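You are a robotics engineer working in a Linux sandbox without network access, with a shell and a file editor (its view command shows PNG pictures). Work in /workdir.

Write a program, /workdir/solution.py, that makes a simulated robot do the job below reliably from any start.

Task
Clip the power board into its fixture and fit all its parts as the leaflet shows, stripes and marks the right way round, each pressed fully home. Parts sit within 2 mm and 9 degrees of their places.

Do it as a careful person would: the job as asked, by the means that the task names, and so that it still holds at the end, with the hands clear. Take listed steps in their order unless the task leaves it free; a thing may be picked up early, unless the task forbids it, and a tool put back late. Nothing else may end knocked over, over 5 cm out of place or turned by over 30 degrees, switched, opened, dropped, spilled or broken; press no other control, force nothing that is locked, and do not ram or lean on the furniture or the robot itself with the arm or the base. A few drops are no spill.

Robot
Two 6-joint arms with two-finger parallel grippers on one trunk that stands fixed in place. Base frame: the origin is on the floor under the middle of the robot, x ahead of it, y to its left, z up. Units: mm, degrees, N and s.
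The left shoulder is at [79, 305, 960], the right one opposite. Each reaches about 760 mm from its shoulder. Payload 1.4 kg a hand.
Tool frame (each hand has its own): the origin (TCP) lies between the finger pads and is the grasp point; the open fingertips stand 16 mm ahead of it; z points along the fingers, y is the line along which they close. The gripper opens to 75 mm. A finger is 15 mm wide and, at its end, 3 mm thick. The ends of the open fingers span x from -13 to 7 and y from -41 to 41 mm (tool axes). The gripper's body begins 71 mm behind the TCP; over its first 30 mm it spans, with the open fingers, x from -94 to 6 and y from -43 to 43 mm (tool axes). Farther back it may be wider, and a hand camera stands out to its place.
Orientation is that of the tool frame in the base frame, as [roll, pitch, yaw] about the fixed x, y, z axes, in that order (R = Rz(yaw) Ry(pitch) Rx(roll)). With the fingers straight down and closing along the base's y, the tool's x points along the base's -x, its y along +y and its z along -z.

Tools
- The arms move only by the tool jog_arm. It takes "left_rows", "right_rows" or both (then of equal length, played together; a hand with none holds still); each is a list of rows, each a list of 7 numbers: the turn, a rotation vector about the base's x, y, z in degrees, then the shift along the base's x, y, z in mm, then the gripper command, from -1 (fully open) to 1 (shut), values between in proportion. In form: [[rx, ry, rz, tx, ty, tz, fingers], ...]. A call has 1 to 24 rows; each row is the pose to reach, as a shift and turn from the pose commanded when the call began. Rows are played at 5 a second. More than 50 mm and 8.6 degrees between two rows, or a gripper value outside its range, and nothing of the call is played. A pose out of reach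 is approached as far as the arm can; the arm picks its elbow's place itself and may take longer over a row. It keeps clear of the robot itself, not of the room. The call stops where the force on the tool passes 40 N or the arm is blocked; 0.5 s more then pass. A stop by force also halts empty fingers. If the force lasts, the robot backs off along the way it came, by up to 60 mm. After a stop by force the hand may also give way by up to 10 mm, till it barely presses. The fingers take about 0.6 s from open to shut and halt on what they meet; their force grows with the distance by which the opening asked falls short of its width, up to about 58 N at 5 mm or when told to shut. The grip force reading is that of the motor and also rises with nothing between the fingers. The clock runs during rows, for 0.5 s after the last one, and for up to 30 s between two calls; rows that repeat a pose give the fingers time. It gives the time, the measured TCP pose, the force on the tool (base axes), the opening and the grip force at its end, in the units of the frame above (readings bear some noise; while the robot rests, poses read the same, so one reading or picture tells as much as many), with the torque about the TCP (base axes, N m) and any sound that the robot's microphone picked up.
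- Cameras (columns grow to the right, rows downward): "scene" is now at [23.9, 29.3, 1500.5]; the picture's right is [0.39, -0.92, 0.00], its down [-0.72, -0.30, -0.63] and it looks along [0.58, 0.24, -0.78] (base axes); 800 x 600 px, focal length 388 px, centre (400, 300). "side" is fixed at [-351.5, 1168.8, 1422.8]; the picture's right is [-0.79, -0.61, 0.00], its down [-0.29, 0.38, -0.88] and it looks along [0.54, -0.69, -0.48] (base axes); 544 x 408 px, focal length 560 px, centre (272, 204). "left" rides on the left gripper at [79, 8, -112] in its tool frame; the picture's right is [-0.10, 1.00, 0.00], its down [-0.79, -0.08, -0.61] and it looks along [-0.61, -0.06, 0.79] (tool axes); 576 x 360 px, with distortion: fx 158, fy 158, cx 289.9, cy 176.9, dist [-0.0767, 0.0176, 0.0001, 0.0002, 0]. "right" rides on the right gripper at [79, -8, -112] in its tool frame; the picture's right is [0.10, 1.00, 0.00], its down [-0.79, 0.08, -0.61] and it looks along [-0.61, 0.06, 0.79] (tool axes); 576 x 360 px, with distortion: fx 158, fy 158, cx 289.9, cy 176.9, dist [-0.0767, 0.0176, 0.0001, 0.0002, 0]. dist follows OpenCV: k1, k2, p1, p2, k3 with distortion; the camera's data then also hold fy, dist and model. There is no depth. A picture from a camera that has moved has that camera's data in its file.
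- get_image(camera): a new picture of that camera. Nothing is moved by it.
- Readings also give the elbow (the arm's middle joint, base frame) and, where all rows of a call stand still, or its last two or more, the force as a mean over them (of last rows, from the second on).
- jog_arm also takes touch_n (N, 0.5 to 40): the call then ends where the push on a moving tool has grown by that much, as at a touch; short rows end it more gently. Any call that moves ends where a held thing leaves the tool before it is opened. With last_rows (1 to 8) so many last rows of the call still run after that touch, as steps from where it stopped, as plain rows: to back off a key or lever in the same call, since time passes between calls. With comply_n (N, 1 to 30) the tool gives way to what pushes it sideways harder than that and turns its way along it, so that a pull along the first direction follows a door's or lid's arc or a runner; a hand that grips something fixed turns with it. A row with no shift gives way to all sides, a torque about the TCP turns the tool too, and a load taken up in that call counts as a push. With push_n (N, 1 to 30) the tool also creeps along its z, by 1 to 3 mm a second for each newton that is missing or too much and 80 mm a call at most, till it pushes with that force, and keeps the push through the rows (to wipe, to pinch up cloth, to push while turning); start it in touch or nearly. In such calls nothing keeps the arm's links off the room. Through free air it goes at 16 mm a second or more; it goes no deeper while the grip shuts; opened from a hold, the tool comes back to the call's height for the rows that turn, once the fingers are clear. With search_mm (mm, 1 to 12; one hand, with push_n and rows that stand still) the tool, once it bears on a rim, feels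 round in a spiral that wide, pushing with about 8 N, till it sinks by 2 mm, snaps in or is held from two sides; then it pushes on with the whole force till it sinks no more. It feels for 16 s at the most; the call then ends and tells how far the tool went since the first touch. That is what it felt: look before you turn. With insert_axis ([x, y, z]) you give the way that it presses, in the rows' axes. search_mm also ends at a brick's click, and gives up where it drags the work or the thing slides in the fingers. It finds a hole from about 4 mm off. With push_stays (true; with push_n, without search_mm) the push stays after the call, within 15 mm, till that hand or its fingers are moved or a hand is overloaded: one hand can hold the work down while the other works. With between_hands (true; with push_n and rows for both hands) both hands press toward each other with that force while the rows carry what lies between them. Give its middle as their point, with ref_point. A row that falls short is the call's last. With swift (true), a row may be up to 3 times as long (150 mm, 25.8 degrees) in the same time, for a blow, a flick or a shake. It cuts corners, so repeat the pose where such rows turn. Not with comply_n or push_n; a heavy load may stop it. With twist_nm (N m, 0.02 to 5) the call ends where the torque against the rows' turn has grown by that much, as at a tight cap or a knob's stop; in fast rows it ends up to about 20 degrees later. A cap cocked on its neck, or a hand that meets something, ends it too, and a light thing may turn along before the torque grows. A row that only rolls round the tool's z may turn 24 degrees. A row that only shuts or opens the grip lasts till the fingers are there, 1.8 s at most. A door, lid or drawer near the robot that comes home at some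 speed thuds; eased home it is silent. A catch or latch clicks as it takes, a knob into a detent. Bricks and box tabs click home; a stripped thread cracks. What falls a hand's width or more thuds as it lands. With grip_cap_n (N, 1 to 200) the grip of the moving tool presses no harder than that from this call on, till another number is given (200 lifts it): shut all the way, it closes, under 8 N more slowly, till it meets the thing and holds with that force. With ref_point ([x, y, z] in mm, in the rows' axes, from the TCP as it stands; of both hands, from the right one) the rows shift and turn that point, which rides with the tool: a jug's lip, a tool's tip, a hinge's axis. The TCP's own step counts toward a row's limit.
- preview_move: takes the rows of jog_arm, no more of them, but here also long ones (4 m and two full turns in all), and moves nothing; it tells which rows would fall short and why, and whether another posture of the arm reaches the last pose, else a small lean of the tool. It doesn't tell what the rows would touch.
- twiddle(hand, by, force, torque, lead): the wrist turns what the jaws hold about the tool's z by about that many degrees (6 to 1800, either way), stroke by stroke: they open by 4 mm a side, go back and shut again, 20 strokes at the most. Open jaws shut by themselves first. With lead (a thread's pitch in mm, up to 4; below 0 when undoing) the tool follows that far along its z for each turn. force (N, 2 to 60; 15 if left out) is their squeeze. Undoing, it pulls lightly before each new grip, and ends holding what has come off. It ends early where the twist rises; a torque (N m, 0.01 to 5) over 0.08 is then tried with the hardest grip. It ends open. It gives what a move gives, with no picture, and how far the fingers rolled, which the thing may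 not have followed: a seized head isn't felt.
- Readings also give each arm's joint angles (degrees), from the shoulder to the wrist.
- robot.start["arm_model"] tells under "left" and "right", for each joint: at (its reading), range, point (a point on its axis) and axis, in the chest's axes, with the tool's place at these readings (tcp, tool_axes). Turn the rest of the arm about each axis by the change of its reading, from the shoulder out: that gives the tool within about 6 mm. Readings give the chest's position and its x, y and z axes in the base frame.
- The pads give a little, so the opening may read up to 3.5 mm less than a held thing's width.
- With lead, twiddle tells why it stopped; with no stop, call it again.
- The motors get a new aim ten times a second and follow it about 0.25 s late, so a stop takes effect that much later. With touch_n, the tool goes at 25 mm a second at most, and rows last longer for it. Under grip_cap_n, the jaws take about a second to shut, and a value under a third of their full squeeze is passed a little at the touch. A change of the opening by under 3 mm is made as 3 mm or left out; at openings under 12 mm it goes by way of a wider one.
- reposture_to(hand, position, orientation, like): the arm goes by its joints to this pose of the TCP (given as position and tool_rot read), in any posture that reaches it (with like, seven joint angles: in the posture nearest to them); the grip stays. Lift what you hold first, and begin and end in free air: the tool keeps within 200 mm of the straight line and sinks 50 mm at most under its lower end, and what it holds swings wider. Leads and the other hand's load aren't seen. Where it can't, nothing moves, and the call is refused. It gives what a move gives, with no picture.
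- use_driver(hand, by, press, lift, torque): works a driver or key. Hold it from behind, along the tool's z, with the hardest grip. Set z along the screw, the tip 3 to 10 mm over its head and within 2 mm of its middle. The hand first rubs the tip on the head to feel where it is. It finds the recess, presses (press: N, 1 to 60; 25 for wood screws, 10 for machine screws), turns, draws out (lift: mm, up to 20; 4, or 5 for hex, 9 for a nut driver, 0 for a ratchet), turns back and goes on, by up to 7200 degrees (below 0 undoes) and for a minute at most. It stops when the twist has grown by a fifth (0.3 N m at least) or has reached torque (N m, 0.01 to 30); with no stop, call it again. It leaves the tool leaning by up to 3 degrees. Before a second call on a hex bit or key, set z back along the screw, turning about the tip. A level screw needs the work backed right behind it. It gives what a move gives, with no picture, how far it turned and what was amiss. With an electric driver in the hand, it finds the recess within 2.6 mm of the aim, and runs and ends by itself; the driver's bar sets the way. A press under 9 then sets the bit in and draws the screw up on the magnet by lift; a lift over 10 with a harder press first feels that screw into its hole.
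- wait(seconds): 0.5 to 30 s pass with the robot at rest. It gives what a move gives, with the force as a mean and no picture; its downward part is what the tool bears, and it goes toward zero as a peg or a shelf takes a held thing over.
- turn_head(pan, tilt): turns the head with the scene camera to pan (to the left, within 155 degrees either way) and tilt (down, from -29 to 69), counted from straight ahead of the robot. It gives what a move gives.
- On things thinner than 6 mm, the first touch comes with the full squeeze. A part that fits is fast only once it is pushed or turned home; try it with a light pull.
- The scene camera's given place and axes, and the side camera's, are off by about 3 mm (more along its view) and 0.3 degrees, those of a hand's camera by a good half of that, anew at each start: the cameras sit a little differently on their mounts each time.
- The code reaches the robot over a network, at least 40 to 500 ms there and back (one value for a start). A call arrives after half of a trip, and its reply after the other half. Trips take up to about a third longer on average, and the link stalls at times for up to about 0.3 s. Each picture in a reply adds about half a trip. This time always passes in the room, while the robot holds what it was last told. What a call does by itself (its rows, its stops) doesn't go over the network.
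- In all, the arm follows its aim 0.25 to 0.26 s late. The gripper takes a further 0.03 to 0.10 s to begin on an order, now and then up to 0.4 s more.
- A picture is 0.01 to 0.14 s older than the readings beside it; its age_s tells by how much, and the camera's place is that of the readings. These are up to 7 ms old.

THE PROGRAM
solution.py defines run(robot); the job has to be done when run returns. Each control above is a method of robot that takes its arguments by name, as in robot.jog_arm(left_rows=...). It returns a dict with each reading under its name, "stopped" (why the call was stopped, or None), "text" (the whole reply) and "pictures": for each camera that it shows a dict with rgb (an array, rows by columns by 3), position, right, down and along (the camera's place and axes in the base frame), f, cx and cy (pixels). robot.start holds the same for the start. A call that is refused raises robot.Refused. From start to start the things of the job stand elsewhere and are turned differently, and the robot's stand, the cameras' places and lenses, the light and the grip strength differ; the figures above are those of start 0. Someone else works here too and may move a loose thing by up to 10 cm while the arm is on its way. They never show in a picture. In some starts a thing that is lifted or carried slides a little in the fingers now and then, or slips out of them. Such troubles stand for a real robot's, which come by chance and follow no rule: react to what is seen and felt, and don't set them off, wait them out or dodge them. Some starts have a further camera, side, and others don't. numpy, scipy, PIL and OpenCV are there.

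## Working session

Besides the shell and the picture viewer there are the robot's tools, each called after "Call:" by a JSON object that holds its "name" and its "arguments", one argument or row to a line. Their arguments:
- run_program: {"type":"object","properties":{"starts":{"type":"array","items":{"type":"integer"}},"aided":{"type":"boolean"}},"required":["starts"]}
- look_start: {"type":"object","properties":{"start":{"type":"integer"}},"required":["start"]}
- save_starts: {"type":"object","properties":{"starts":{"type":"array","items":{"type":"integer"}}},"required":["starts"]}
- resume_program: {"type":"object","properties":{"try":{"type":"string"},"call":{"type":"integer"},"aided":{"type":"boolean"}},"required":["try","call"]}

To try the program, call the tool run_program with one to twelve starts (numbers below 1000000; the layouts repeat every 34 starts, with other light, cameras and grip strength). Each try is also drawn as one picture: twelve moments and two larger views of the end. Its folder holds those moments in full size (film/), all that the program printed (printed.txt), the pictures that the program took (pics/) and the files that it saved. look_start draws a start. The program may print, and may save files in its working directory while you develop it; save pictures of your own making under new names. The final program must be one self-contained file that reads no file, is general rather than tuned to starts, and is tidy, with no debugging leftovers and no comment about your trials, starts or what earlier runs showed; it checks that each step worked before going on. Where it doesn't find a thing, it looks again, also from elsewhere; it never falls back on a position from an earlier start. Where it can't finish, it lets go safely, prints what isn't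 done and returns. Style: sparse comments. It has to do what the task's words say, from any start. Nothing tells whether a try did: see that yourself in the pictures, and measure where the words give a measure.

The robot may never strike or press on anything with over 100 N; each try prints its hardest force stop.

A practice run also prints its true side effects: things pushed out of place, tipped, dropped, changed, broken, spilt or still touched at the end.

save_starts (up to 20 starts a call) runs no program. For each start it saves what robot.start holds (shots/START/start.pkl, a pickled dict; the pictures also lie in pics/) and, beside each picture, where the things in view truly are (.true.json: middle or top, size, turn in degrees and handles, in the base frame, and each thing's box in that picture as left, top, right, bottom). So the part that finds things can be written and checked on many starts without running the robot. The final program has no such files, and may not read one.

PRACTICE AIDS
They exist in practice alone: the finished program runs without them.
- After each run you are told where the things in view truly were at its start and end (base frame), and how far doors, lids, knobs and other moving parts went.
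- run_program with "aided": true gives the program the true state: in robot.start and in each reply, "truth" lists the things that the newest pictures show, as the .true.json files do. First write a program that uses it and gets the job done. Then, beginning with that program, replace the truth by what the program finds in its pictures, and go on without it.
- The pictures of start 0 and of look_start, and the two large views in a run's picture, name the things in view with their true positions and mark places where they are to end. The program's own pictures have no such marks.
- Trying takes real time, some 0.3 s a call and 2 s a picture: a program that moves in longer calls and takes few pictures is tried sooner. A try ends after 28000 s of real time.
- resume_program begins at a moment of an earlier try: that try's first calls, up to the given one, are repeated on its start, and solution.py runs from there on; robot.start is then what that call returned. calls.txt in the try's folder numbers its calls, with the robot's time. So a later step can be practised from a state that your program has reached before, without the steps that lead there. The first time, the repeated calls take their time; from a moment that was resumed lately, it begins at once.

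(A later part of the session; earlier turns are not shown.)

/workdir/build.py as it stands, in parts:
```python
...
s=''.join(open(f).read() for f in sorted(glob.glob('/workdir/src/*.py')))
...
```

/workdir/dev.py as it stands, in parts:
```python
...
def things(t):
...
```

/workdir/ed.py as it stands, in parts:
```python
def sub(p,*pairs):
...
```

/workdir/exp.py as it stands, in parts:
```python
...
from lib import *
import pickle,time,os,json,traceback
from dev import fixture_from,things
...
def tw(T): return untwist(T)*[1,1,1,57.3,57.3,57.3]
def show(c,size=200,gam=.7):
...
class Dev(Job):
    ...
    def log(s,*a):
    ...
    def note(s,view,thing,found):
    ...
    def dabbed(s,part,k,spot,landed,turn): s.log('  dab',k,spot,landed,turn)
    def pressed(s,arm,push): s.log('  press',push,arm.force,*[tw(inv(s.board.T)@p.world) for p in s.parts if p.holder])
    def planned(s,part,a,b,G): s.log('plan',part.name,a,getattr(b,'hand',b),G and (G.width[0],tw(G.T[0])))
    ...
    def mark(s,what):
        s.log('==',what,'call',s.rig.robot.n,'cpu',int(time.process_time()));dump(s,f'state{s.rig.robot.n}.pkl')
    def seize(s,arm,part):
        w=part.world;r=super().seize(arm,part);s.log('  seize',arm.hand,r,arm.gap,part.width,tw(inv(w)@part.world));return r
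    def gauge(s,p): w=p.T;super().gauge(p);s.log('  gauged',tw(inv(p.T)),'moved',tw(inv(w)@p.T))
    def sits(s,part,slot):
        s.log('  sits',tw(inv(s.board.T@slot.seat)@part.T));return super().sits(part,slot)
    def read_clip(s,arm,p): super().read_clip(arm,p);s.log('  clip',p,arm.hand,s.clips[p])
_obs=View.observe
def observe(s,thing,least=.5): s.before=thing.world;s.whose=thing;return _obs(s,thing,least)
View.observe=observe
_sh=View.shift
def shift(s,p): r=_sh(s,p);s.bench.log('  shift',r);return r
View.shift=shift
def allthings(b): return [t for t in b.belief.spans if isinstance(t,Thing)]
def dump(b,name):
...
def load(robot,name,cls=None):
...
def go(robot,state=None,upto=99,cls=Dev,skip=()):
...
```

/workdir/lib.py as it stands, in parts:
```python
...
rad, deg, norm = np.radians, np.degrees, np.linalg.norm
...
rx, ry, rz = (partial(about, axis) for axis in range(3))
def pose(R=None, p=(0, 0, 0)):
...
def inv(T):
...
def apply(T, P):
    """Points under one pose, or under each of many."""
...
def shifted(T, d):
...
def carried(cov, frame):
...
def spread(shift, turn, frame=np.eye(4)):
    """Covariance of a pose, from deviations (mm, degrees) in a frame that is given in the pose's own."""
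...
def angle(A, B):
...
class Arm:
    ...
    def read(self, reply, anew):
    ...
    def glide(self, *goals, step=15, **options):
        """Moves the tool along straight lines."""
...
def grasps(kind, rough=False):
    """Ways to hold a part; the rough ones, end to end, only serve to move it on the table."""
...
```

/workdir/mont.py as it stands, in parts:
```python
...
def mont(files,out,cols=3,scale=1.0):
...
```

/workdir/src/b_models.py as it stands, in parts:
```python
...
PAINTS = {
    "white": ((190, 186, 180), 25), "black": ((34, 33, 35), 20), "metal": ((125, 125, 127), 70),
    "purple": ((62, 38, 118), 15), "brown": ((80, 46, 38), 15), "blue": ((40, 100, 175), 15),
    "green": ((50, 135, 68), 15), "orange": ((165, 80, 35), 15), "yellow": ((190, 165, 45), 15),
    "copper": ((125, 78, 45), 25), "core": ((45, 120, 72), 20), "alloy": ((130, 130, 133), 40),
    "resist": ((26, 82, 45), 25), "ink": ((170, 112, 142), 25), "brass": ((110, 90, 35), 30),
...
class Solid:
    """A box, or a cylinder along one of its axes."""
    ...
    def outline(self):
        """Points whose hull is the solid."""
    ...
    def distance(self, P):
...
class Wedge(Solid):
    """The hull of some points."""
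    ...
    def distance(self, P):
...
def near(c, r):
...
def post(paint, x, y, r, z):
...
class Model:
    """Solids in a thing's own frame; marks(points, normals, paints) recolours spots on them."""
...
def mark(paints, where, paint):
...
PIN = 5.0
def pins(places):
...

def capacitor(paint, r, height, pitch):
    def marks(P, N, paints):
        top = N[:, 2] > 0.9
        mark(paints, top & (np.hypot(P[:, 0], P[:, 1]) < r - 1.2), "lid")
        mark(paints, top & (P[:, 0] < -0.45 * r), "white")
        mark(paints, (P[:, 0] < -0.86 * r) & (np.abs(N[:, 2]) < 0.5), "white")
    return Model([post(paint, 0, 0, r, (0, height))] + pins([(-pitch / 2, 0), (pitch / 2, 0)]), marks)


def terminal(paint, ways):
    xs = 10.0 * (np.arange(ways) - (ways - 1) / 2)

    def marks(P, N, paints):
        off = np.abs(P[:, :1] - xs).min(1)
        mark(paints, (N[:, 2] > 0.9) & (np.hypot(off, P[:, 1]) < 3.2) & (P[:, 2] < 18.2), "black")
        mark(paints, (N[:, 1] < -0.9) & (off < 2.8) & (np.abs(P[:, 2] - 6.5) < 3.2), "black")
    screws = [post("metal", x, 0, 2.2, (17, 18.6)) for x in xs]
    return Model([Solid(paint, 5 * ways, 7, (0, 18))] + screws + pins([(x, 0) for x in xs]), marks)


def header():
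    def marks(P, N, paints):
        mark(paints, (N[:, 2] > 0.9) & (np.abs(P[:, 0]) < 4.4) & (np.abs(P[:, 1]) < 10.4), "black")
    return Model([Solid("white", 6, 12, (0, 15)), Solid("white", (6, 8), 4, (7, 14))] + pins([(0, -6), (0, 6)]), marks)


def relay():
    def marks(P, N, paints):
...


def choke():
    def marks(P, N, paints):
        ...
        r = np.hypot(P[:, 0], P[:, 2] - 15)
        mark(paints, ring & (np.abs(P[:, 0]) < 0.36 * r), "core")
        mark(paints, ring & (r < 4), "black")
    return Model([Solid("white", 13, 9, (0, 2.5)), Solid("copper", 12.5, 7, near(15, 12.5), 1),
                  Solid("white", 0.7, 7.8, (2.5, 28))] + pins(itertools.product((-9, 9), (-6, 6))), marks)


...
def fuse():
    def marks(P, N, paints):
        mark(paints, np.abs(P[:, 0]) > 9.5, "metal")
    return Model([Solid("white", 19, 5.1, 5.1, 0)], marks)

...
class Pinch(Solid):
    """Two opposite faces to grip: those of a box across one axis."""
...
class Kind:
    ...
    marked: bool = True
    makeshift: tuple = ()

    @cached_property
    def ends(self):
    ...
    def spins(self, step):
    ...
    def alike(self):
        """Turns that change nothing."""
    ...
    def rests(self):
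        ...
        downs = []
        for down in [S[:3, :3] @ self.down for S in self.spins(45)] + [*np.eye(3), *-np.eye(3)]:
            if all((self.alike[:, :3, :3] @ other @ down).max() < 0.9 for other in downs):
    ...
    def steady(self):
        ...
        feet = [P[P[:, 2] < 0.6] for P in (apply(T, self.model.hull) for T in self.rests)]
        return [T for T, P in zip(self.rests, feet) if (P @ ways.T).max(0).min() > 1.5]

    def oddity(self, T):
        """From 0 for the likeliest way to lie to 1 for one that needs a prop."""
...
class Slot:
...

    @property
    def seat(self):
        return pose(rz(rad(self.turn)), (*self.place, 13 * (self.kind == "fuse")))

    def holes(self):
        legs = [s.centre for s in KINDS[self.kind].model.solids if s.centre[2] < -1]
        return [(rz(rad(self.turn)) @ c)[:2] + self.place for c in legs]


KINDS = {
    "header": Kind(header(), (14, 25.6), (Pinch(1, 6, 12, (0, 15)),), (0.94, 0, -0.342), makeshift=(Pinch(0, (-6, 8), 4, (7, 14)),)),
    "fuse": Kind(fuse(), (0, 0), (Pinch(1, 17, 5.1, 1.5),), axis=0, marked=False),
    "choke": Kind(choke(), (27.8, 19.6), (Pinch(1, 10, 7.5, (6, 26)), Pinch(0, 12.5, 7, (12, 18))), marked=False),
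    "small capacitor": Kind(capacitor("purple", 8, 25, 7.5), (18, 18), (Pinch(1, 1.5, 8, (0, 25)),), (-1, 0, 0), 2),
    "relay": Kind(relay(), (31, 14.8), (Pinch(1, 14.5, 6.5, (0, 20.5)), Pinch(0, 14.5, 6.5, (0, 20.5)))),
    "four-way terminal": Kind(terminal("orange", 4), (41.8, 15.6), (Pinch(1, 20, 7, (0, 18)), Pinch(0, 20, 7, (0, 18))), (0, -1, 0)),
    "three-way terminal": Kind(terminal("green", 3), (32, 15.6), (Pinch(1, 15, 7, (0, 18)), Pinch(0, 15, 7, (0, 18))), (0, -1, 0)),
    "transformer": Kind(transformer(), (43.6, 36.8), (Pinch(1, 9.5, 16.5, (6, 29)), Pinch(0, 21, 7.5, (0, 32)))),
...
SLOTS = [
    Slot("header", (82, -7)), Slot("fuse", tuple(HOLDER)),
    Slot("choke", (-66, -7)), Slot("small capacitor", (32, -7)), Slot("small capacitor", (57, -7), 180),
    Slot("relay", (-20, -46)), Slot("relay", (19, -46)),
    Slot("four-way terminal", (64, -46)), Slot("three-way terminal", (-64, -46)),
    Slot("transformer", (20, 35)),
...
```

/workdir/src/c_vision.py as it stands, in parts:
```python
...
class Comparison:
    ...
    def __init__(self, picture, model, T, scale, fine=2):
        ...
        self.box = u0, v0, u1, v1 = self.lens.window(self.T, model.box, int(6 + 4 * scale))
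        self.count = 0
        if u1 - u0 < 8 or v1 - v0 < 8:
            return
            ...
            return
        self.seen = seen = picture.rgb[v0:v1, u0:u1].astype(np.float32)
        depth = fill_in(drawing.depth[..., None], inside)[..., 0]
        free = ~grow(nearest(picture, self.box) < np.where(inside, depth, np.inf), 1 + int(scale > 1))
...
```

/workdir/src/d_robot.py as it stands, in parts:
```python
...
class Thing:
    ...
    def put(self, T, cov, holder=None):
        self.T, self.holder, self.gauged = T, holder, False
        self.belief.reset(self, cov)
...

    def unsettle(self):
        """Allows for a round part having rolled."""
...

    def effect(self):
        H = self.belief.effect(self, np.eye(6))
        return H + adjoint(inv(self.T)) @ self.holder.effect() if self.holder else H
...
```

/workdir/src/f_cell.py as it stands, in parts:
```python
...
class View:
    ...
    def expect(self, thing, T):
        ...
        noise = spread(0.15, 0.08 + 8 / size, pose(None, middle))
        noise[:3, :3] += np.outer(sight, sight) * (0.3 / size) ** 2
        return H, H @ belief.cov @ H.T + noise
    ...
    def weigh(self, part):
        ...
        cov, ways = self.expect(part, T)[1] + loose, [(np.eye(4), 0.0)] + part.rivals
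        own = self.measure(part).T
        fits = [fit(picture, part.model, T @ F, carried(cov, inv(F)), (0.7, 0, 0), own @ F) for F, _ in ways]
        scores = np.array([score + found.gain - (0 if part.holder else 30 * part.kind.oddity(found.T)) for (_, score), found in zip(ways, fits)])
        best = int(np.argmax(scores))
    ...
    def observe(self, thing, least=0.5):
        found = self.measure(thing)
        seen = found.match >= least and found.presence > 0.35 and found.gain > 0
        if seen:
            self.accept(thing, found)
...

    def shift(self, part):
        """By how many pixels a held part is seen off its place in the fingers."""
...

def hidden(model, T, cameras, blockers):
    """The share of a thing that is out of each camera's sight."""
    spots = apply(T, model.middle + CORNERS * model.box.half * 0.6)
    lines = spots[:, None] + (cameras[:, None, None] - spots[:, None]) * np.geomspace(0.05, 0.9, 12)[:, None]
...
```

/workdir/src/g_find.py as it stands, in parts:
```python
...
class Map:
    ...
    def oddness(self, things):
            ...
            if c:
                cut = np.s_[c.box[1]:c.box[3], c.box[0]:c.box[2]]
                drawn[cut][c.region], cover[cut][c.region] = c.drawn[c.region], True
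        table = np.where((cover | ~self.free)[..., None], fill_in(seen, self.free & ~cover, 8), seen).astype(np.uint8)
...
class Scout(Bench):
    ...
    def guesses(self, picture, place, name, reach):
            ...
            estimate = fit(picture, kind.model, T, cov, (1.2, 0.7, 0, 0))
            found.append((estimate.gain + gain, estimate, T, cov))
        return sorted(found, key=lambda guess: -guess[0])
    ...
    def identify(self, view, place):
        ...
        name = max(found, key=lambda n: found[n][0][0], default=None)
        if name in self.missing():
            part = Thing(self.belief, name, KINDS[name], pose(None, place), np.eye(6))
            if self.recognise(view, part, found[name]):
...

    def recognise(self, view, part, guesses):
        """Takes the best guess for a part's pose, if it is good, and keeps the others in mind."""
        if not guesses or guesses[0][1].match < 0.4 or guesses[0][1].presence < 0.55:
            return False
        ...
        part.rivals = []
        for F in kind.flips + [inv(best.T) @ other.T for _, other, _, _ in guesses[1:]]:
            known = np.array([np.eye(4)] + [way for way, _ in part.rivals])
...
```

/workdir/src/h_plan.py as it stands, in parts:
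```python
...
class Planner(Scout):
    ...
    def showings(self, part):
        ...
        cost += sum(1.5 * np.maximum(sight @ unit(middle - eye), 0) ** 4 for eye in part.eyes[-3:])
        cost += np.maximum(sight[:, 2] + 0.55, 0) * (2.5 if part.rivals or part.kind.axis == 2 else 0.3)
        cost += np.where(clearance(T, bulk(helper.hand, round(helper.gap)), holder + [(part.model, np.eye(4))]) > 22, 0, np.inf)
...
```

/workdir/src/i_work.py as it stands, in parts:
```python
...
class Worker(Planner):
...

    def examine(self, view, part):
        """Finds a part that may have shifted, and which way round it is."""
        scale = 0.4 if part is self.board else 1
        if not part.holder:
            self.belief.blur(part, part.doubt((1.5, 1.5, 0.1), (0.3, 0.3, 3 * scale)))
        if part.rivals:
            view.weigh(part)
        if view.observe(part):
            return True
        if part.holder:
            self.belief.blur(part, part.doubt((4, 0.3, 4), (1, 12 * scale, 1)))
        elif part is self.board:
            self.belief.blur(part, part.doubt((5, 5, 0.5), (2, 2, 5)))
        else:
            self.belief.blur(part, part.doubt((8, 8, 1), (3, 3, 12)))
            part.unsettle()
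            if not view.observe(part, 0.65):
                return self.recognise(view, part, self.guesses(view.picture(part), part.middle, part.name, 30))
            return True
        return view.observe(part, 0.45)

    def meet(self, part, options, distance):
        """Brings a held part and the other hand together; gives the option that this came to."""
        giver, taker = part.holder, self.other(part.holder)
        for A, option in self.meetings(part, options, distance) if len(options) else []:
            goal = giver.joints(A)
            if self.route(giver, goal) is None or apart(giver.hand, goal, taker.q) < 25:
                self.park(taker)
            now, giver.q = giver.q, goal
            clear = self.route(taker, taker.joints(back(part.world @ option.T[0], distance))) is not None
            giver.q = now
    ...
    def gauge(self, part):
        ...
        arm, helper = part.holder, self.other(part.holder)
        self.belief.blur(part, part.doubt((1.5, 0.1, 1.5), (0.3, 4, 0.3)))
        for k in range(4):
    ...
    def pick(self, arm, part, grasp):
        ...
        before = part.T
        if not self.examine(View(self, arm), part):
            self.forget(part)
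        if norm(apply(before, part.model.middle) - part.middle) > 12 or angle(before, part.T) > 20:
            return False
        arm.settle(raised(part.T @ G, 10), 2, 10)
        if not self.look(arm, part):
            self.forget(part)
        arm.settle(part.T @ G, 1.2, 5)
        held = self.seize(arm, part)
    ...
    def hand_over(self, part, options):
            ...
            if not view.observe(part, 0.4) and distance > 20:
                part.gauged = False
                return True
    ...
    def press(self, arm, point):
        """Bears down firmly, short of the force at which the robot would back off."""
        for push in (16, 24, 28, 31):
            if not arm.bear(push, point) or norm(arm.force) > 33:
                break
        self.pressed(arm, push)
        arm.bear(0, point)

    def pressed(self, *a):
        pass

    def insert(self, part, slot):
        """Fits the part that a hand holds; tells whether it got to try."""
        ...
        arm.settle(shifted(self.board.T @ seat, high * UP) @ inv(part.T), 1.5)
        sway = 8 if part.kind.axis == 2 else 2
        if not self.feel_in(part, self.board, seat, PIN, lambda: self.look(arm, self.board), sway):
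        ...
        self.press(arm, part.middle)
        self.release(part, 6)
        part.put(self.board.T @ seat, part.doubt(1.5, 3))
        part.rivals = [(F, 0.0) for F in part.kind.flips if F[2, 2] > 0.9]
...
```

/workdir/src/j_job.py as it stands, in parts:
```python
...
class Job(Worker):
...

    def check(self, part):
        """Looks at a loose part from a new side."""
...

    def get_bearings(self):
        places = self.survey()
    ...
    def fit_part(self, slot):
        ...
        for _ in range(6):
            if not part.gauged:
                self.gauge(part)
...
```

View /workdir/v/z.png

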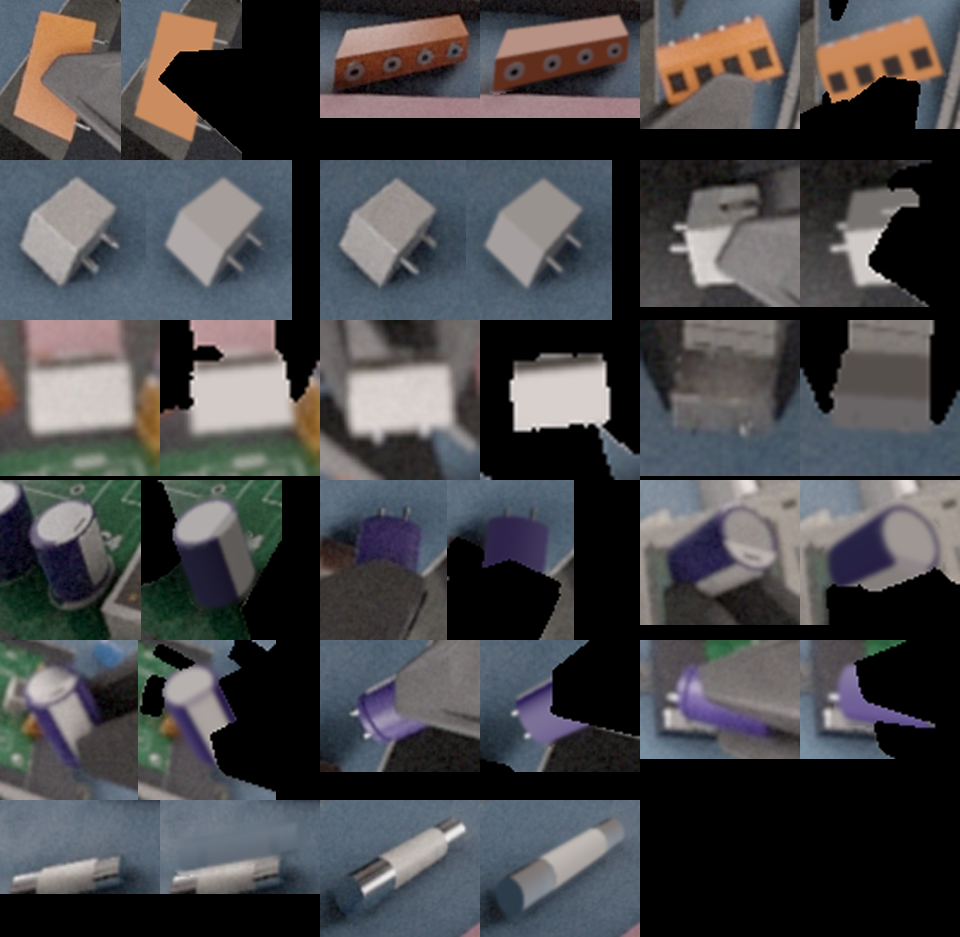

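```bash
cd /workdir && cat > e1.py <<'E'
from ed import sub
sub('src/b_models.py',
 (('def capacitor(','def relay'),'''def capacitor(paint, r, height, pitch):
    def marks(P, N, paints):
        lid = (N[:, 2] > 0.9) & (np.hypot(P[:, 0], P[:, 1]) < r - 1.2)
        mark(paints, lid, "lid")
        mark(paints, lid & (P[:, 0] < -0.45 * r), "white")
        mark(paints, (P[:, 0] < -0.87 * r) & (np.abs(N[:, 2]) < 0.5) & (P[:, 2] < height - 0.6), "white")
    return Model([post(paint, 0, 0, r, (0.4, height))] + pins([(-pitch / 2, 0), (pitch / 2, 0)]), marks)


def terminal(paint, ways):
    xs = 10.0 * (np.arange(ways) - (ways - 1) / 2)

    def marks(P, N, paints):
        off = np.abs(P[:, :1] - xs).min(1)
        mark(paints, (N[:, 2] > 0.9) & (np.hypot(off, P[:, 1] - 2.2) < 1.1), "black")
        mark(paints, (N[:, 1] < -0.9) & (off < 2.9) & (np.abs(P[:, 2] - 7) < 3.5), "black")
    body = Wedge(paint, [(s * 5 * ways, y, z) for s in (-1, 1) for y, z in ((-7, 0), (-7, 13.4), (-3.3, 19), (7, 19), (7, 0))])
    return Model([body] + [post("steel", x, 2.2, 2.6, (18, 20.1)) for x in xs] + pins([(x, 0) for x in xs]), marks)


def header():
    def marks(P, N, paints):
        mark(paints, (N[:, 2] > 0.9) & (np.abs(P[:, 0]) < 4.1) & (np.abs(P[:, 1]) < 10.2), "hollow")
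    return Model([Solid("white", 5.9, 12, (0, 15)), Solid("white", (5.9, 8), 4, (7, 15))] + pins([(0, -6), (0, 6)]), marks)


'''),
 ('< 0.36 * r), "core")','< 0.41 * r), "core")'),
 ('''Solid("white", 13, 9, (0, 2.5)), Solid("copper", 12.5, 7, near(15, 12.5), 1),
                  Solid("white", 0.7, 7.8, (2.5, 28))]''','''Solid("white", 12.9, 9, (0, 3)), Solid("copper", 12.7, 6.9, near(15, 12.7), 1),
                  Solid("white", 1, 7.6, (3, 27.8))]'''),
 ('''        mark(paints, np.abs(P[:, 0]) > 9.5, "metal")
    return Model([Solid("white", 19, 5.1, 5.1, 0)], marks)''','''        mark(paints, np.abs(P[:, 0]) > 9.7, "alloy")
        mark(paints, np.abs(P[:, 0]) > 11.5, "chrome")
    return Model([Solid("white", 19, 5, 5, 0)], marks)'''),
 ('Pinch(1, 20, 7, (0, 18)), Pinch(0, 20, 7, (0, 18))','Pinch(1, 20, 7, (0, 15)), Pinch(0, 20, 7, (0, 19))'),
 ('Pinch(1, 15, 7, (0, 18)), Pinch(0, 15, 7, (0, 18))','Pinch(1, 15, 7, (0, 15)), Pinch(0, 15, 7, (0, 19))'),
 ('capacitor("purple", 8, 25, 7.5)','capacitor("purple", 8, 24.8, 7.5)'),
 ('"white": ((190, 186, 180), 25)','"white": ((175, 170, 165), 25)'),('"purple": ((62, 38, 118), 15)','"purple": ((55, 36, 102), 15)'),
 ('"copper": ((125, 78, 45), 25), "core": ((45, 120, 72), 20)','"copper": ((100, 66, 40), 25), "core": ((42, 98, 62), 20)'))
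sub('src/d_robot.py',
 (('    def unsettle','    def effect(self):\n        H'),'''    @property
    def doubtful(self):
        return any(score > -40 for _, score in self.rivals)

    def suspect(self, flips, score):
        """Takes further ways in which the part may be turned into account."""
        for F in flips:
            known = np.array([np.eye(4)] + [way for way, _ in self.rivals])
            if angle(F @ self.kind.alike[:, None], known).min() > 20:
                self.rivals.append((F, score))

    def unsettle(self):
        """Allows for a round part having rolled."""
        for S in self.kind.spins(30):
            self.suspect([S], -angle(S, np.eye(4)) / 6)

'''))
sub('src/f_cell.py',
 (('        own = self.measure(part).T','        scores = np'),'''        starts, fits = [self.measure(part).T], [Estimate(T, cov, gain=-np.inf)] * len(ways)
        for start in starts:
            anew = [fit(picture, part.model, T @ F, carried(cov, inv(F)), (0.7, 0, 0), start @ F) for F, _ in ways]
            fits = [max(pair, key=lambda found: found.gain) for pair in zip(fits, anew)]
            best = int(np.argmax([found.gain for found in fits]))
            if best and len(starts) < 2:
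                starts.append(fits[best].T @ inv(ways[best][0]))
'''),
 ('''        seen = found.match >= least and found.presence > 0.35 and found.gain > 0
''','''        seen = found.match + min(found.presence, 0.8) / 2 > least + 0.3 and found.presence > 0.2
'''),
 (('    def shift(self, part):','\n\ndef hidden'),'''    def outline(self, part):
        """Where a part that the camera's own hand holds is in the picture."""
        picture = self.picture(part)
        found = fit(picture, part.model, part.world, part.doubt((2.5, 0.3, 2.5), (0.5, 6, 0.5)))
        self.bench.note(self, part, found)
        return picture.project(apply(found.T, part.model.hull))
'''))
sub('src/g_find.py',
 ('found.append((estimate.gain + gain, estimate, T, cov))','found.append(((estimate.gain + gain) * (1 - 0.2 * kind.oddity(estimate.T)), estimate, T, cov))'),
 ('''        if name in self.missing():
''','''        if name in self.missing() and not self.belongs(picture, found[name][0][1]):
'''),
 ('''    def recognise(''','''    def belongs(self, picture, found):
        """Whether what looks like a part is as well explained by one of the big things."""
        whole = np.zeros(picture.rgb.shape[:2])
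        for model, T in self.flats():
            if found.last and model.distance(apply(inv(T), found.T[:3, 3])) < 30:
                c = fit(picture, model, T, spread(3, 4 if model is CLIP else 0.6), (2, 1, 0, 0)).last
                if c:
                    whole[c.cut] = np.maximum(whole[c.cut], c.gains)
        return not found.last or np.minimum(whole[found.last.cut], found.last.gains).clip(0).sum() > 0.6 * found.last.gains.clip(0).sum()

    def recognise('''),
 (('        for F in kind.flips + [inv','        view.weigh(part)'),'''        part.suspect(kind.flips + [inv(best.T) @ other.T for _, other, _, _ in guesses[1:]], 0)
'''),
 ('guesses[0][1].presence < 0.55','guesses[0][1].presence < 0.45'),
 ('''                cut = np.s_[c.box[1]:c.box[3], c.box[0]:c.box[2]]
                drawn[cut][c.region], cover[cut][c.region]''','''                drawn[c.cut][c.region], cover[c.cut][c.region]'''))
sub('src/c_vision.py',("        self.count = 0\n","        self.count, self.cut = 0, np.s_[v0:v1, u0:u1]\n"),("picture.rgb[v0:v1, u0:u1].astype(np.float32)\n        depth","picture.rgb[self.cut].astype(np.float32)\n        depth"))
sub('src/d_robot.py',('T, holder, False','T, holder, None'))
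sub('src/i_work.py',
 (('    def examine(','    def meet('),'''    def examine(self, view, part):
        """Finds a part that may have shifted, and which way round it is."""
        scale = 0.4 if part is self.board else 1
        if not part.holder:
            self.belief.blur(part, part.doubt((1.5, 1.5, 0.1), (0.3, 0.3, 3 * scale)))
        for least in (0.5, 0.6):
            if part.rivals:
                view.weigh(part)
            if view.observe(part, least):
                return True
            self.belief.blur(part, part.doubt((3, 0.3, 3), (1, 9 * scale, 1)) if part.holder else part.doubt((6, 6, 0.5), (2, 2, 10 * scale)))
        return False

    def check(self, part):
        """Looks at a loose part from new sides till it is clear how it lies."""
        arm, misses = self.nearer(part.middle), 0
        self.make_way(arm, part.middle)
        for _ in range(3):
            if not self.face(arm, part):
                return
            view, before = View(self, arm), part.T
            if self.examine(view, part):
                if not part.doubtful and angle(before, part.T) < 12:
                    return
            elif part is self.board or not self.recognise(view, part, self.guesses(view.picture(part), part.middle, part.name, 30)):
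                misses += 1
                if misses > 1:
                    self.forget(part)

'''),
 (('        self.belief.blur(part, part.doubt((1.5, 0.1, 1.5)','    def seize('),'''        self.belief.blur(part, part.doubt((1.5, 0.1, 1.5), (0.3, 4, 0.3)) + spread(0, 5 * (np.arange(3) == part.kind.axis)))
        part.suspect(part.kind.flips, -50)
        for k in range(4):
            if not self.meet(part, self.showings(part), 0):
                self.park(helper)
                continue
            views, before = [View(self, helper), View(self, arm)], part.T
            for view in views:
                view.take_bearings()
            seen = all([self.examine(view, part) for view in views])
            part.gauged = views[1].outline(part)
            if seen and angle(before, part.T) < 8 and norm(before[:3, 3] - part.T[:3, 3]) < 4 and (k > 1 or not part.doubtful):
                return
        if part.gauged is None:
            part.gauged = View(self, arm).outline(part)

    def unmoved(self, part, view):
        """Whether a part still sits in the fingers as it was gauged."""
        if self.slid(norm(view.outline(part) - part.gauged, axis=1).mean()) > 1.8:
            part.gauged = None
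        return part.gauged is not None

    def slid(self, x):
        return x

'''),
 ('''        if not self.examine(View(self, arm), part):
            self.forget(part)
        if norm(apply(before, part.model.middle) - part.middle) > 12 or angle(before, part.T) > 20:
            return False
        arm.settle(raised(part.T @ G, 10), 2, 10)
        if not self.look(arm, part):
            self.forget(part)
''','''        seen = self.examine(View(self, arm), part)
        if not seen or norm(apply(before, part.model.middle) - part.middle) > 12 or angle(before, part.T) > 20:
            self.check(part)
            return False
        arm.settle(raised(part.T @ G, 10), 2, 10)
        self.look(arm, part)
'''),
 ('''        part.unsettle()
        if not self.examine(View(self, arm), part):
            self.forget(part)
''','''        part.unsettle()
        self.examine(View(self, arm), part)
        self.check(part)
'''),
 ('part.gauged = False','part.gauged = None'),
 ('(16, 24, 28, 31):','(16, 26, 31, 34, 36):'),('norm(arm.force) > 33','norm(arm.force) > 35'),
 ('''        self.pressed(arm, push)
        arm.bear(0, point)
''','''        self.pressed(arm, push)
        arm.bear(0, point)
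        self.pressed(arm, 0)
'''),
 (('        part.put(self.board.T @ seat, part.doubt(1.5, 3))',None),'''        if not (self.sits(part, seat, arm) or self.face(arm, part) and self.sits(part, seat, arm)):
            part.put(part.T, part.doubt(3, 6))
            raise Trouble(f"the {part.name} doesn't sit right")
        part.slot = slot
        return True

    def sits(self, part, seat, arm):
        """Whether a camera sees a part down in its seat."""
        view = View(self, arm)
        part.put(self.board.T @ seat, part.doubt((0.5, 0.5, 3), 0.7))
        view.observe(self.board)
        return view.observe(part) and abs((inv(self.board.T @ seat) @ part.T)[2, 3]) < 2.2
'''))
sub('src/h_plan.py',('(2.5 if part.rivals or part.kind.axis == 2 else 0.3)','(2.5 if part.doubtful or part.kind.axis == 2 else 0.8)'))
sub('src/j_job.py',(('    def check(','    def get_bearings'),''),('if not part.gauged:','if part.gauged is None:'))
sub('exp.py',(('    def sits(','    def read_clip'),'''    def sits(s,part,seat,arm):
        r=super().sits(part,seat,arm);s.log('  sits',r,tw(inv(s.board.T@seat)@part.T)[:3]);return r
    def slid(s,x): s.log('  shift',x);return x
    def belongs(s,*a): r=super().belongs(*a);r and s.log('  belongs');return r
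'''),(('_sh=View.shift','def allthings'),''),("[tw(inv(s.board.T)@p.world) for p","[tw(inv(s.board.T)@p.world)[:3] for p"))
E
python e1.py; python build.py; cat > t44.py <<'E'
from vz2 import *
b=offline('035_start17/state224');b.log=lambda *a:print(*a)
class V(View):
    def __init__(s,n):
        P,d=rec('035',n);s.P=P;s.bench=b;s.arm=b.arms[d['hand']];s.shot=P;s.place=d['place']
for n in (21,22,23,44):
    v=V(n);t=time.time()
    for name in ('fuse','header','choke'):
        g=b.guesses(v.P,v.place,name,18)
        if g: print(n,name,int(g[0][0]),round(g[0][1].match,2),round(g[0][1].presence,2),b.belongs(v.P,g[0][1]),tw(g[0][1].T)[:3],round(time.time()-t,1))
f=b.find('fuse');f.put(pose(rz(rad(95)),(270,-235,745)),f.doubt(1,1));goal=b.board.T@SLOTS[1].seat
print(len(grasps(f.kind)),[(len(G),G.cost[:1]) for a in b.arms.values() for G in [b.onward(a,f,goal,grasps(f.kind),0)]]);c,a,G=b.first_grasp(f,goal);print(c,G and tw(G.T[0]))
E
python t44.py
```

```text
21 fuse 205 0.72 0.61 False [ 284.2 -220.   722.8] 0.6
21 header 45 0.42 0.32 False [ 270.2 -235.6  742. ] 1.3
22 fuse 134 0.42 0.78 False [ 352.1 -190.8  773.6] 0.9
  belongs
22 header 118 0.59 -0.14 True [ 360.8 -156.3  735.1] 2.8
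  belongs
22 choke 128 0.52 0.41 True [ 378.9 -165.9  761.4] 3.8
  belongs
23 fuse 142 0.73 0.67 True [ 534.1 -168.6  740.8] 1.0
  belongs
23 header 76 0.71 0.57 True [ 515.7 -180.4  750.9] 2.4
44 fuse 171 0.6 0.36 False [329.8 217.7 744.6] 0.8
44 header 186 0.54 0.48 False [331.1 231.9 756. ] 1.9
44 choke 1151 0.76 0.82 False [320.2 230.6 747.3] 3.2
15904 [(51, array([1.1])), (75, array([1.1]))]
1.658693234092874 [  5.    0.3  13.7 174.8  -0.4 -37.6]
```

```bash
cd /workdir && rm -f v/*; cat > t45.py <<'E'
from vz2 import *
b=offline('035_start17/state224');ims=[]
L=[('035',21),('035',22),('035',18)]
for run in ('029','030','028','027','026'):
    for f in sorted(glob.glob(f'runs/{run}*/fit*.pkl')):
        d=pickle.load(open(f,'rb'))
        if 'place' in d and norm(d['place'][:2]-(270,-232))<15 and 'file' in d and 'tools' in d: L.append((run,int(f[-7:-4])))
for run,n in L[:6]:
    P,d=rec(run,n);P.others=P.others[:2];g=b.guesses(P,d.get('place',np.array([270,-235,745.])),'fuse',18)
    print(run,n,int(g[0][0]),round(g[0][1].match,2),round(g[0][1].presence,2),tw(g[0][1].T)[:3],g[0][1].T[:3,0]*57);ims.append(show(g[0][1].last,160))
mont(ims,'v/a.png',3,1)
E
python t45.py
```

```text
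035 21 205 0.72 0.61 [ 284.2 -220.   722.8] [-11.   55.9  -0.3]
035 22 134 0.42 0.78 [ 352.1 -190.8  773.6] [ 16.7  -0.8 -54.5]
035 18 294 0.62 0.91 [ 270.9 -235.1  746.7] [-6.1 56.7  0.7]
029 32 374 0.9 0.95 [ 266.4 -235.8  752.4] [  5.7 -56.7   1. ]
030 16 345 0.78 0.95 [ 269.4 -234.5  759.9] [-6.  56.1  7.8]
027 32 399 0.73 0.89 [ 267.6 -229.9  749.2] [  4.9 -56.8   1.6]
```

View /workdir/v/a.png

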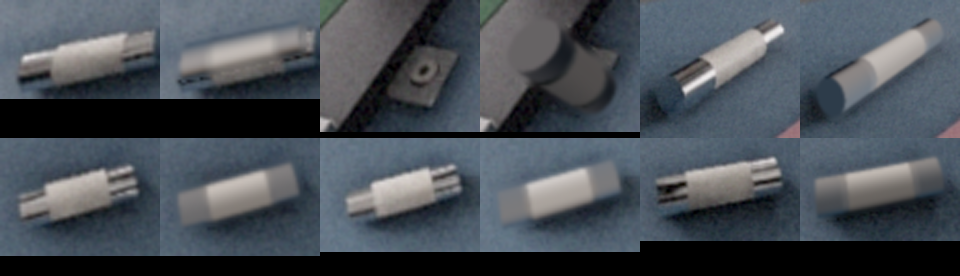

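```bash
cd /workdir && cat > e1.py <<'E'
from ed import sub
sub('src/b_models.py',
 ('    makeshift: tuple = ()\n','    makeshift: tuple = ()\n    vague: float = 0.4\n'),
 ('axis=0, marked=False)','axis=0, marked=False, vague=1.2)'),
 ("+ [*np.eye(3), *-np.eye(3)]:","+ [*np.eye(3), *-np.eye(3)] * (self.axis != 0):"),
 ('''        return [T for T, P in zip(self.rests, feet) if (P @ ways.T).max(0).min() > 1.5]
''','''        return [T for T, P in zip(self.rests, feet) if ((P @ ways.T).max(0).min() > 1.5 if self.axis is None else abs(T[2, self.axis]) < 0.1)]
'''))
sub('src/f_cell.py',('(0.3 / size) ** 2','(thing.kind.vague / size) ** 2'))
sub('src/i_work.py',
 (('        sway = 8 if','        self.release(part, 6)'),'''        if part.name == "fuse":
            home = self.clip_in(part, seat)
        elif home := self.feel_in(part, self.board, seat, PIN, lambda: self.look(arm, self.board), 8 if part.kind.axis == 2 else 2):
            self.press(arm, part.middle)
        if not home:
            part.gauged = None
            raise Trouble(f"the {part.name} doesn't go in")
'''),
 ('''    def insert(self''','''    def clip_in(self, part, seat):
        """Lays the fuse on its clips and presses it through them."""
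        arm = part.holder
        for x in (0, 1.5, -1.5):
            self.look(arm, self.board)
            way = [self.board.T @ shifted(seat, (x, 0, z)) @ inv(part.T) for z in range(16, -3, -2)]
            arm.settle(way[0], 0.8)
            for T in way[1:]:
                arm.glide(T)
                self.pressed(arm, -1)
            self.press(arm, part.middle)
            if (part.middle - apply(self.board.T, seat[:3, 3]))[2] < 2.5:
                return True
            arm.glide(way[0], way[0], step=5)
        return False

    def insert(self'''))
open('src/j_job.py','a').write('''

def run(robot):
    job = Job(robot)
    for name, step in job.steps():
        job.attempt(step)
''')
sub('exp.py',("'cpu',int(time.process_time()))","'cpu',int(time.process_time()),'MB',resource.getrusage(0).ru_maxrss//1024)"),("import pickle,","import resource,pickle,"))
E
python e1.py; python build.py; cat > solution.py <<'E'
import sys; sys.path.insert(0,'/workdir')
from exp import *
def run(robot): go(robot)
E
cat > sm.py <<'E'
import sys,glob,re
for run in sorted(glob.glob(f'runs/{sys.argv[1]}*')):
    print('#',run[5:],end='')
    txt=open(run+'/log.txt').read()
    for l in txt.split('\n'):
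        if m:=re.match(r'(\d+) == (\w+) ?(.*?) call (\d+)',l): print(f' {m[2]}@{m[1]}',end='');last=l
        elif m:=re.match(r'\d+ TROUBLE (?:the )?(.*)',l): print(f' <{m[1]}>',end='')
        elif 'FAILED' in l: print(' FAILED',end='')
        elif '!!' in l: print(' !'+('arm' if 'other arm' in l else 'body' if 'body' in l else 'joint' if 'joint' in l else l.split('!!')[1][3:60]),end='')
    print(' |',last.split('call')[1]);
    for m in re.finditer(r'(File "[^\n]*\n[^\n]*\n(?:[ ~^]*\n)?\w*(Error|Refused)[^\n]*)',txt): print(m[1])
E
```

```text
(no output)
```

Call:
{"name": "run_program", "arguments": {
  "starts": [17,0,7,22],
  "aided": true
}}

```text
start 17: the program ran to its end; ended at 520 s after 229 calls; force stops 0; side effects: pb header is still touched; picture: runs/036_start17/film.png
truly, at the start (base frame, mm): power board middle [608.0, 369.0, 764.0], turned -36.0 degrees; signal header middle [605.0, -150.0, 746.0], turned 17.0 degrees; small capacitor middle [217.0, -422.0, 748.0], turned 177.0 degrees; small capacitor middle [251.0, -343.0, 748.0], turned -71.0 degrees; board relay middle [574.0, -304.0, 753.0], turned 47.0 degrees; board relay middle [525.0, -223.0, 753.0], turned -139.0 degrees; ring choke middle [318.0, 232.0, 756.0], turned -114.0 degrees; transformer middle [280.0, -301.0, 760.0], turned -69.0 degrees; three-way terminal middle [331.0, 23.0, 747.0], turned 63.0 degrees; four-way terminal middle [442.0, -216.0, 747.0], turned 20.0 degrees; large capacitor middle [274.0, -38.0, 752.0], turned -55.0 degrees; large capacitor middle [296.0, 126.0, 752.0], turned -107.0 degrees; finned regulator middle [599.0, -404.0, 751.0], turned -30.0 degrees; cartridge fuse middle [270.0, -229.0, 745.0], turned 95.0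 degrees; front right swing clip middle [402.0, -147.0, 759.0], turned to 0.0 degrees (shut 0.0, open 90.0); front left swing clip middle [435.0, 68.0, 759.0], turned to 0.0 degrees (shut 0.0, open 90.0)
truly, at the end (base frame, mm): power board middle [451.0, -45.0, 760.0], turned -99.0 degrees; signal header middle [439.0, 116.0, 828.0], turned -48.0 degrees; small capacitor middle [217.0, -422.0, 748.0], turned 177.0 degrees; small capacitor middle [251.0, -343.0, 748.0], turned -71.0 degrees; board relay middle [574.0, -304.0, 753.0], turned 47.0 degrees; board relay middle [525.0, -223.0, 753.0], turned -139.0 degrees; ring choke middle [318.0, 232.0, 756.0], turned -114.0 degrees; transformer middle [280.0, -301.0, 760.0], turned -69.0 degrees; three-way terminal middle [331.0, 23.0, 747.0], turned 63.0 degrees; four-way terminal middle [442.0, -216.0, 747.0], turned 20.0 degrees; large capacitor middle [274.0, -38.0, 752.0], turned -55.0 degrees; large capacitor middle [296.0, 126.0, 752.0], turned -107.0 degrees; finned regulator middle [599.0, -404.0, 751.0], turned -30.0 degrees; cartridge fuse middle [270.0, -229.0, 745.0], turned 95.0 degrees; front left swing clip middle [438.0, 64.0, 759.0], turned to 90.0 degrees (shut 0.0, open 90.0); back left swing clip middle [494.0, 56.0, 759.0], turned to 90.0 degrees (shut 0.0, open 90.0)
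truly, parts that move: front right swing clip turns from 0 (shut) to 90 (open) degrees: 0 at the start, 0 to 90 on the way, 90 at the end; front left swing clip turns from 0 (shut) to 90 (open) degrees: 0 at the start, 0 to 90 on the way, 90 at the end; back right swing clip turns from 0 (shut) to 90 (open) degrees: 0 at the start, 0 to 90 on the way, 90 at the end; back left swing clip turns from 0 (shut) to 90 (open) degrees: 0 at the start, 0 to 90 on the way, 90 at the end
failed fit the header

start 0: the program ran to its end; ended at 200 s after 109 calls; force stops 0; side effects: none; picture: runs/036_start0/film.png
truly, at the start (base frame, mm): power board middle [473.0, 584.0, 763.0], turned -154.0 degrees; signal header middle [611.0, 58.0, 746.0], turned -21.0 degrees; small capacitor middle [463.0, 198.0, 749.0], turned 99.0 degrees; small capacitor middle [657.0, -78.0, 748.0], turned 151.0 degrees; board relay middle [504.0, 203.0, 754.0], turned -111.0 degrees; board relay middle [394.0, -172.0, 753.0], turned -86.0 degrees; ring choke middle [261.0, 592.0, 758.0], turned -173.0 degrees; transformer middle [502.0, -254.0, 759.0], turned -86.0 degrees; three-way terminal middle [284.0, 354.0, 747.0], turned -124.0 degrees; four-way terminal middle [343.0, 62.0, 747.0], turned -125.0 degrees; large capacitor middle [221.0, 641.0, 752.0], turned 151.0 degrees; large capacitor middle [235.0, 473.0, 752.0], turned 72.0 degrees; finned regulator middle [671.0, 148.0, 751.0], turned -112.0 degrees; cartridge fuse middle [530.0, 198.0, 746.0], turned -50.0 degrees; narrow kitting plate middle [325.0, 504.0, 744.0], turned -79.0 degrees; front left swing clip middle [441.0, 327.0, 759.0], turned to 0.0 degrees (shut 0.0, open 90.0)
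truly, at the end (base frame, mm): power board middle [449.0, 562.0, 761.0], turned -162.0 degrees; signal header middle [611.0, 58.0, 746.0], turned -21.0 degrees; small capacitor middle [463.0, 198.0, 749.0], turned 99.0 degrees; small capacitor middle [657.0, -78.0, 748.0], turned 151.0 degrees; board relay middle [337.0, 155.0, 753.0], turned -61.0 degrees; board relay middle [394.0, -172.0, 753.0], turned -86.0 degrees; ring choke middle [261.0, 592.0, 758.0], turned -173.0 degrees; transformer middle [502.0, -254.0, 759.0], turned -86.0 degrees; three-way terminal middle [284.0, 354.0, 747.0], turned -124.0 degrees; four-way terminal middle [343.0, 62.0, 747.0], turned -125.0 degrees; large capacitor middle [221.0, 641.0, 752.0], turned 151.0 degrees; large capacitor middle [235.0, 473.0, 752.0], turned 72.0 degrees; finned regulator middle [671.0, 148.0, 751.0], turned -112.0 degrees; cartridge fuse middle [530.0, 198.0, 746.0], turned -50.0 degrees; board rest middle [518.0, 575.0, 748.0], turned -63.0 degrees; back left swing clip middle [503.0, 340.0, 759.0], turned to 0.0 degrees (shut 0.0, open 90.0)
truly, parts that move: front left swing clip turns from 0 (shut) to 90 (open) degrees: 0 at the start, 0 to 0 on the way, 0 at the end; back left swing clip turns from 0 (shut) to 90 (open) degrees: 0 at the start, 0 to 0 on the way, 0 at the end; front right swing clip turns from 0 (shut) to 90 (open) degrees: 0 at the start, 0 to 0 on the way, 0 at the end; back right swing clip turns from 0 (shut) to 90 (open) degrees: 0 at the start, 0 to 0 on the way, 0 at the end
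failed lay the board in

start 7: the program ran to its end; ended at 2127 s after 854 calls; force stops 0; side effects: pb small2 is still touched; picture: runs/036_start7/film.png
truly, at the start (base frame, mm): power board middle [637.0, 318.0, 767.0], turned -96.0 degrees; signal header middle [509.0, -159.0, 746.0], turned 50.0 degrees; small capacitor middle [304.0, 9.0, 748.0], turned -88.0 degrees; small capacitor middle [310.0, -42.0, 748.0], turned -95.0 degrees; board relay middle [626.0, -321.0, 753.0], turned 119.0 degrees; board relay middle [479.0, -36.0, 754.0], turned -144.0 degrees; ring choke middle [337.0, -17.0, 756.0], turned 96.0 degrees; transformer middle [607.0, -198.0, 759.0], turned -127.0 degrees; three-way terminal middle [512.0, 496.0, 747.0], turned 146.0 degrees; four-way terminal middle [387.0, -448.0, 747.0], turned -150.0 degrees; large capacitor middle [338.0, 449.0, 752.0], turned -3.0 degrees; large capacitor middle [342.0, 153.0, 752.0], turned -102.0 degrees; finned regulator middle [297.0, -233.0, 751.0], turned 178.0 degrees; cartridge fuse middle [330.0, -114.0, 745.0], turned -176.0 degrees; front left swing clip middle [450.0, 107.0, 759.0], turned to 0.0 degrees (shut 0.0, open 90.0); front right swing clip middle [447.0, -111.0, 759.0], turned to 0.0 degrees (shut 0.0, open 90.0)
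truly, at the end (base frame, mm): power board middle [480.0, -3.0, 760.0], turned -91.0 degrees; signal header middle [472.0, -85.0, 757.0], turned -92.0 degrees; small capacitor middle [304.0, 9.0, 748.0], turned -88.0 degrees; small capacitor middle [380.0, -114.0, 828.0], turned -155.0 degrees; board relay middle [626.0, -321.0, 753.0], turned 119.0 degrees; board relay middle [619.0, -278.0, 746.0], turned -90.0 degrees; ring choke middle [339.0, -27.0, 753.0], turned 19.0 degrees; transformer middle [607.0, -139.0, 759.0], turned -129.0 degrees; three-way terminal middle [512.0, 496.0, 747.0], turned 146.0 degrees; four-way terminal middle [387.0, -448.0, 747.0], turned -150.0 degrees; large capacitor middle [338.0, 449.0, 752.0], turned -3.0 degrees; large capacitor middle [342.0, 153.0, 752.0], turned -102.0 degrees; finned regulator middle [297.0, -233.0, 751.0], turned 178.0 degrees; cartridge fuse middle [474.0, 15.0, 769.0], turned -91.0 degrees; front right swing clip middle [451.0, -108.0, 759.0], turned to 90.0 degrees (shut 0.0, open 90.0); back right swing clip middle [507.0, -108.0, 759.0], turned to 90.0 degrees (shut 0.0, open 90.0)
truly, parts that move: front left swing clip turns from 0 (shut) to 90 (open) degrees: 0 at the start, 0 to 90 on the way, 90 at the end; front right swing clip turns from 0 (shut) to 90 (open) degrees: 0 at the start, 0 to 90 on the way, 90 at the end; back left swing clip turns from 0 (shut) to 90 (open) degrees: 0 at the start, 0 to 90 on the way, 90 at the end; back right swing clip turns from 0 (shut) to 90 (open) degrees: 0 at the start, 0 to 90 on the way, 90 at the end
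failed fit the choke
failed fit the small capacitor

start 22: the program ran to its end; ended at 295 s after 127 calls; force stops 0; side effects: pb fuse is still touched; picture: runs/036_start22/film.png
truly, at the start (base frame, mm): power board middle [479.0, 396.0, 767.0], turned -81.0 degrees; signal header middle [468.0, 61.0, 748.0], turned 162.0 degrees; small capacitor middle [620.0, -186.0, 748.0], turned 30.0 degrees; small capacitor middle [631.0, -46.0, 748.0], turned 64.0 degrees; board relay middle [656.0, -131.0, 753.0], turned -52.0 degrees; board relay middle [416.0, 30.0, 748.0], turned -50.0 degrees; ring choke middle [393.0, 307.0, 756.0], turned 31.0 degrees; transformer middle [261.0, 94.0, 759.0], turned 120.0 degrees; three-way terminal middle [329.0, 425.0, 747.0], turned 93.0 degrees; four-way terminal middle [355.0, -206.0, 747.0], turned 45.0 degrees; large capacitor middle [328.0, 82.0, 752.0], turned -150.0 degrees; large capacitor middle [462.0, 177.0, 754.0], turned -130.0 degrees; finned regulator middle [627.0, 38.0, 751.0], turned 117.0 degrees; cartridge fuse middle [467.0, 110.0, 746.0], turned -179.0 degrees; front left swing clip middle [387.0, 206.0, 759.0], turned to 0.0 degrees (shut 0.0, open 90.0); back left swing clip middle [449.0, 219.0, 759.0], turned to 0.0 degrees (shut 0.0, open 90.0)
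truly, at the end (base frame, mm): power board middle [479.0, 396.0, 767.0], turned -81.0 degrees; signal header middle [287.0, 216.0, 746.0], turned 59.0 degrees; small capacitor middle [620.0, -186.0, 748.0], turned 30.0 degrees; small capacitor middle [631.0, -46.0, 748.0], turned 64.0 degrees; board relay middle [656.0, -131.0, 753.0], turned -52.0 degrees; board relay middle [314.0, -80.0, 746.0], turned 140.0 degrees; ring choke middle [393.0, 307.0, 756.0], turned 31.0 degrees; transformer middle [261.0, 94.0, 759.0], turned 120.0 degrees; three-way terminal middle [329.0, 425.0, 747.0], turned 93.0 degrees; four-way terminal middle [355.0, -206.0, 747.0], turned 45.0 degrees; large capacitor middle [328.0, 82.0, 752.0], turned -150.0 degrees; large capacitor middle [318.0, -5.0, 752.0], turned 131.0 degrees; finned regulator middle [627.0, 38.0, 751.0], turned 117.0 degrees; cartridge fuse middle [465.0, 111.0, 778.0], turned -180.0 degrees; back left swing clip middle [449.0, 219.0, 759.0], turned to 0.0 degrees (shut 0.0, open 90.0); back right swing clip middle [493.0, 5.0, 759.0], turned to 0.0 degrees (shut 0.0, open 90.0)
truly, parts that move: front left swing clip turns from 0 (shut) to 90 (open) degrees: 0 at the start, 0 to 0 on the way, 0 at the end; back left swing clip turns from 0 (shut) to 90 (open) degrees: 0 at the start, 0 to 0 on the way, 0 at the end; front right swing clip turns from 0 (shut) to 90 (open) degrees: 0 at the start, 0 to 0 on the way, 0 at the end; back right swing clip turns from 0 (shut) to 90 (open) degrees: 0 at the start, 0 to 0 on the way, 0 at the end
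failed empty the fixture
```

```bash
cd /workdir; python sm.py 036
```

```text
# 036_start0 0@0 1@88 <fuse is not where it was> 2@146 <board is not where it was> <board is not where it was> <board is not where it was> <board is not where it was> <board is not where it was> <board is not where it was> FAILED |  72 cpu 35 MB 203
# 036_start17 0@0 <board is not to be seen> <board is not to be seen> <board is not to be seen> 1@88 2@88 3@141 4@157 5@174 6@211 7@227 8@366 <there is nowhere to put the header down> <there is nowhere to put the header down> <there is nowhere to put the header down> <there is nowhere to put the header down> <there is nowhere to put the header down> <there is nowhere to put the header down> FAILED |  164 cpu 117 MB 224
# 036_start22 0@0 1@109 <there is nowhere to put the fuse down> <there is nowhere to put the fuse down> <there is nowhere to put the fuse down> <there is nowhere to put the fuse down> <there is nowhere to put the fuse down> <there is nowhere to put the fuse down> FAILED |  45 cpu 33 MB 227
# 036_start7 0@0 1@75 !stopped in row 9 (right hand): the held thing left the to <right hand lost its hold> 2@105 3@151 4@166 5@184 6@220 7@235 8@386 <header is not where it was> <header is not where it was> !stopped in row 11 (left hand): the arm was blocked; the c 9@746 <fuse is not where it was> !right hand out of reach, approached as far as the arm can 10@868 <choke is not where it was> <choke is not where it was> <no choke is to be seen> <no choke is to be seen> <no choke is to be seen> <no choke is to be seen> FAILED 11@1910 <left hand got no hold of the small capacitor> <left hand got no hold of the small capacitor> <left hand got no hold of the small capacitor> <left hand got no hold of the small capacitor> <left hand got no hold of the small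 capacitor> <left hand got no hold of the small capacitor> FAILED |  709 cpu 785 MB 265
```

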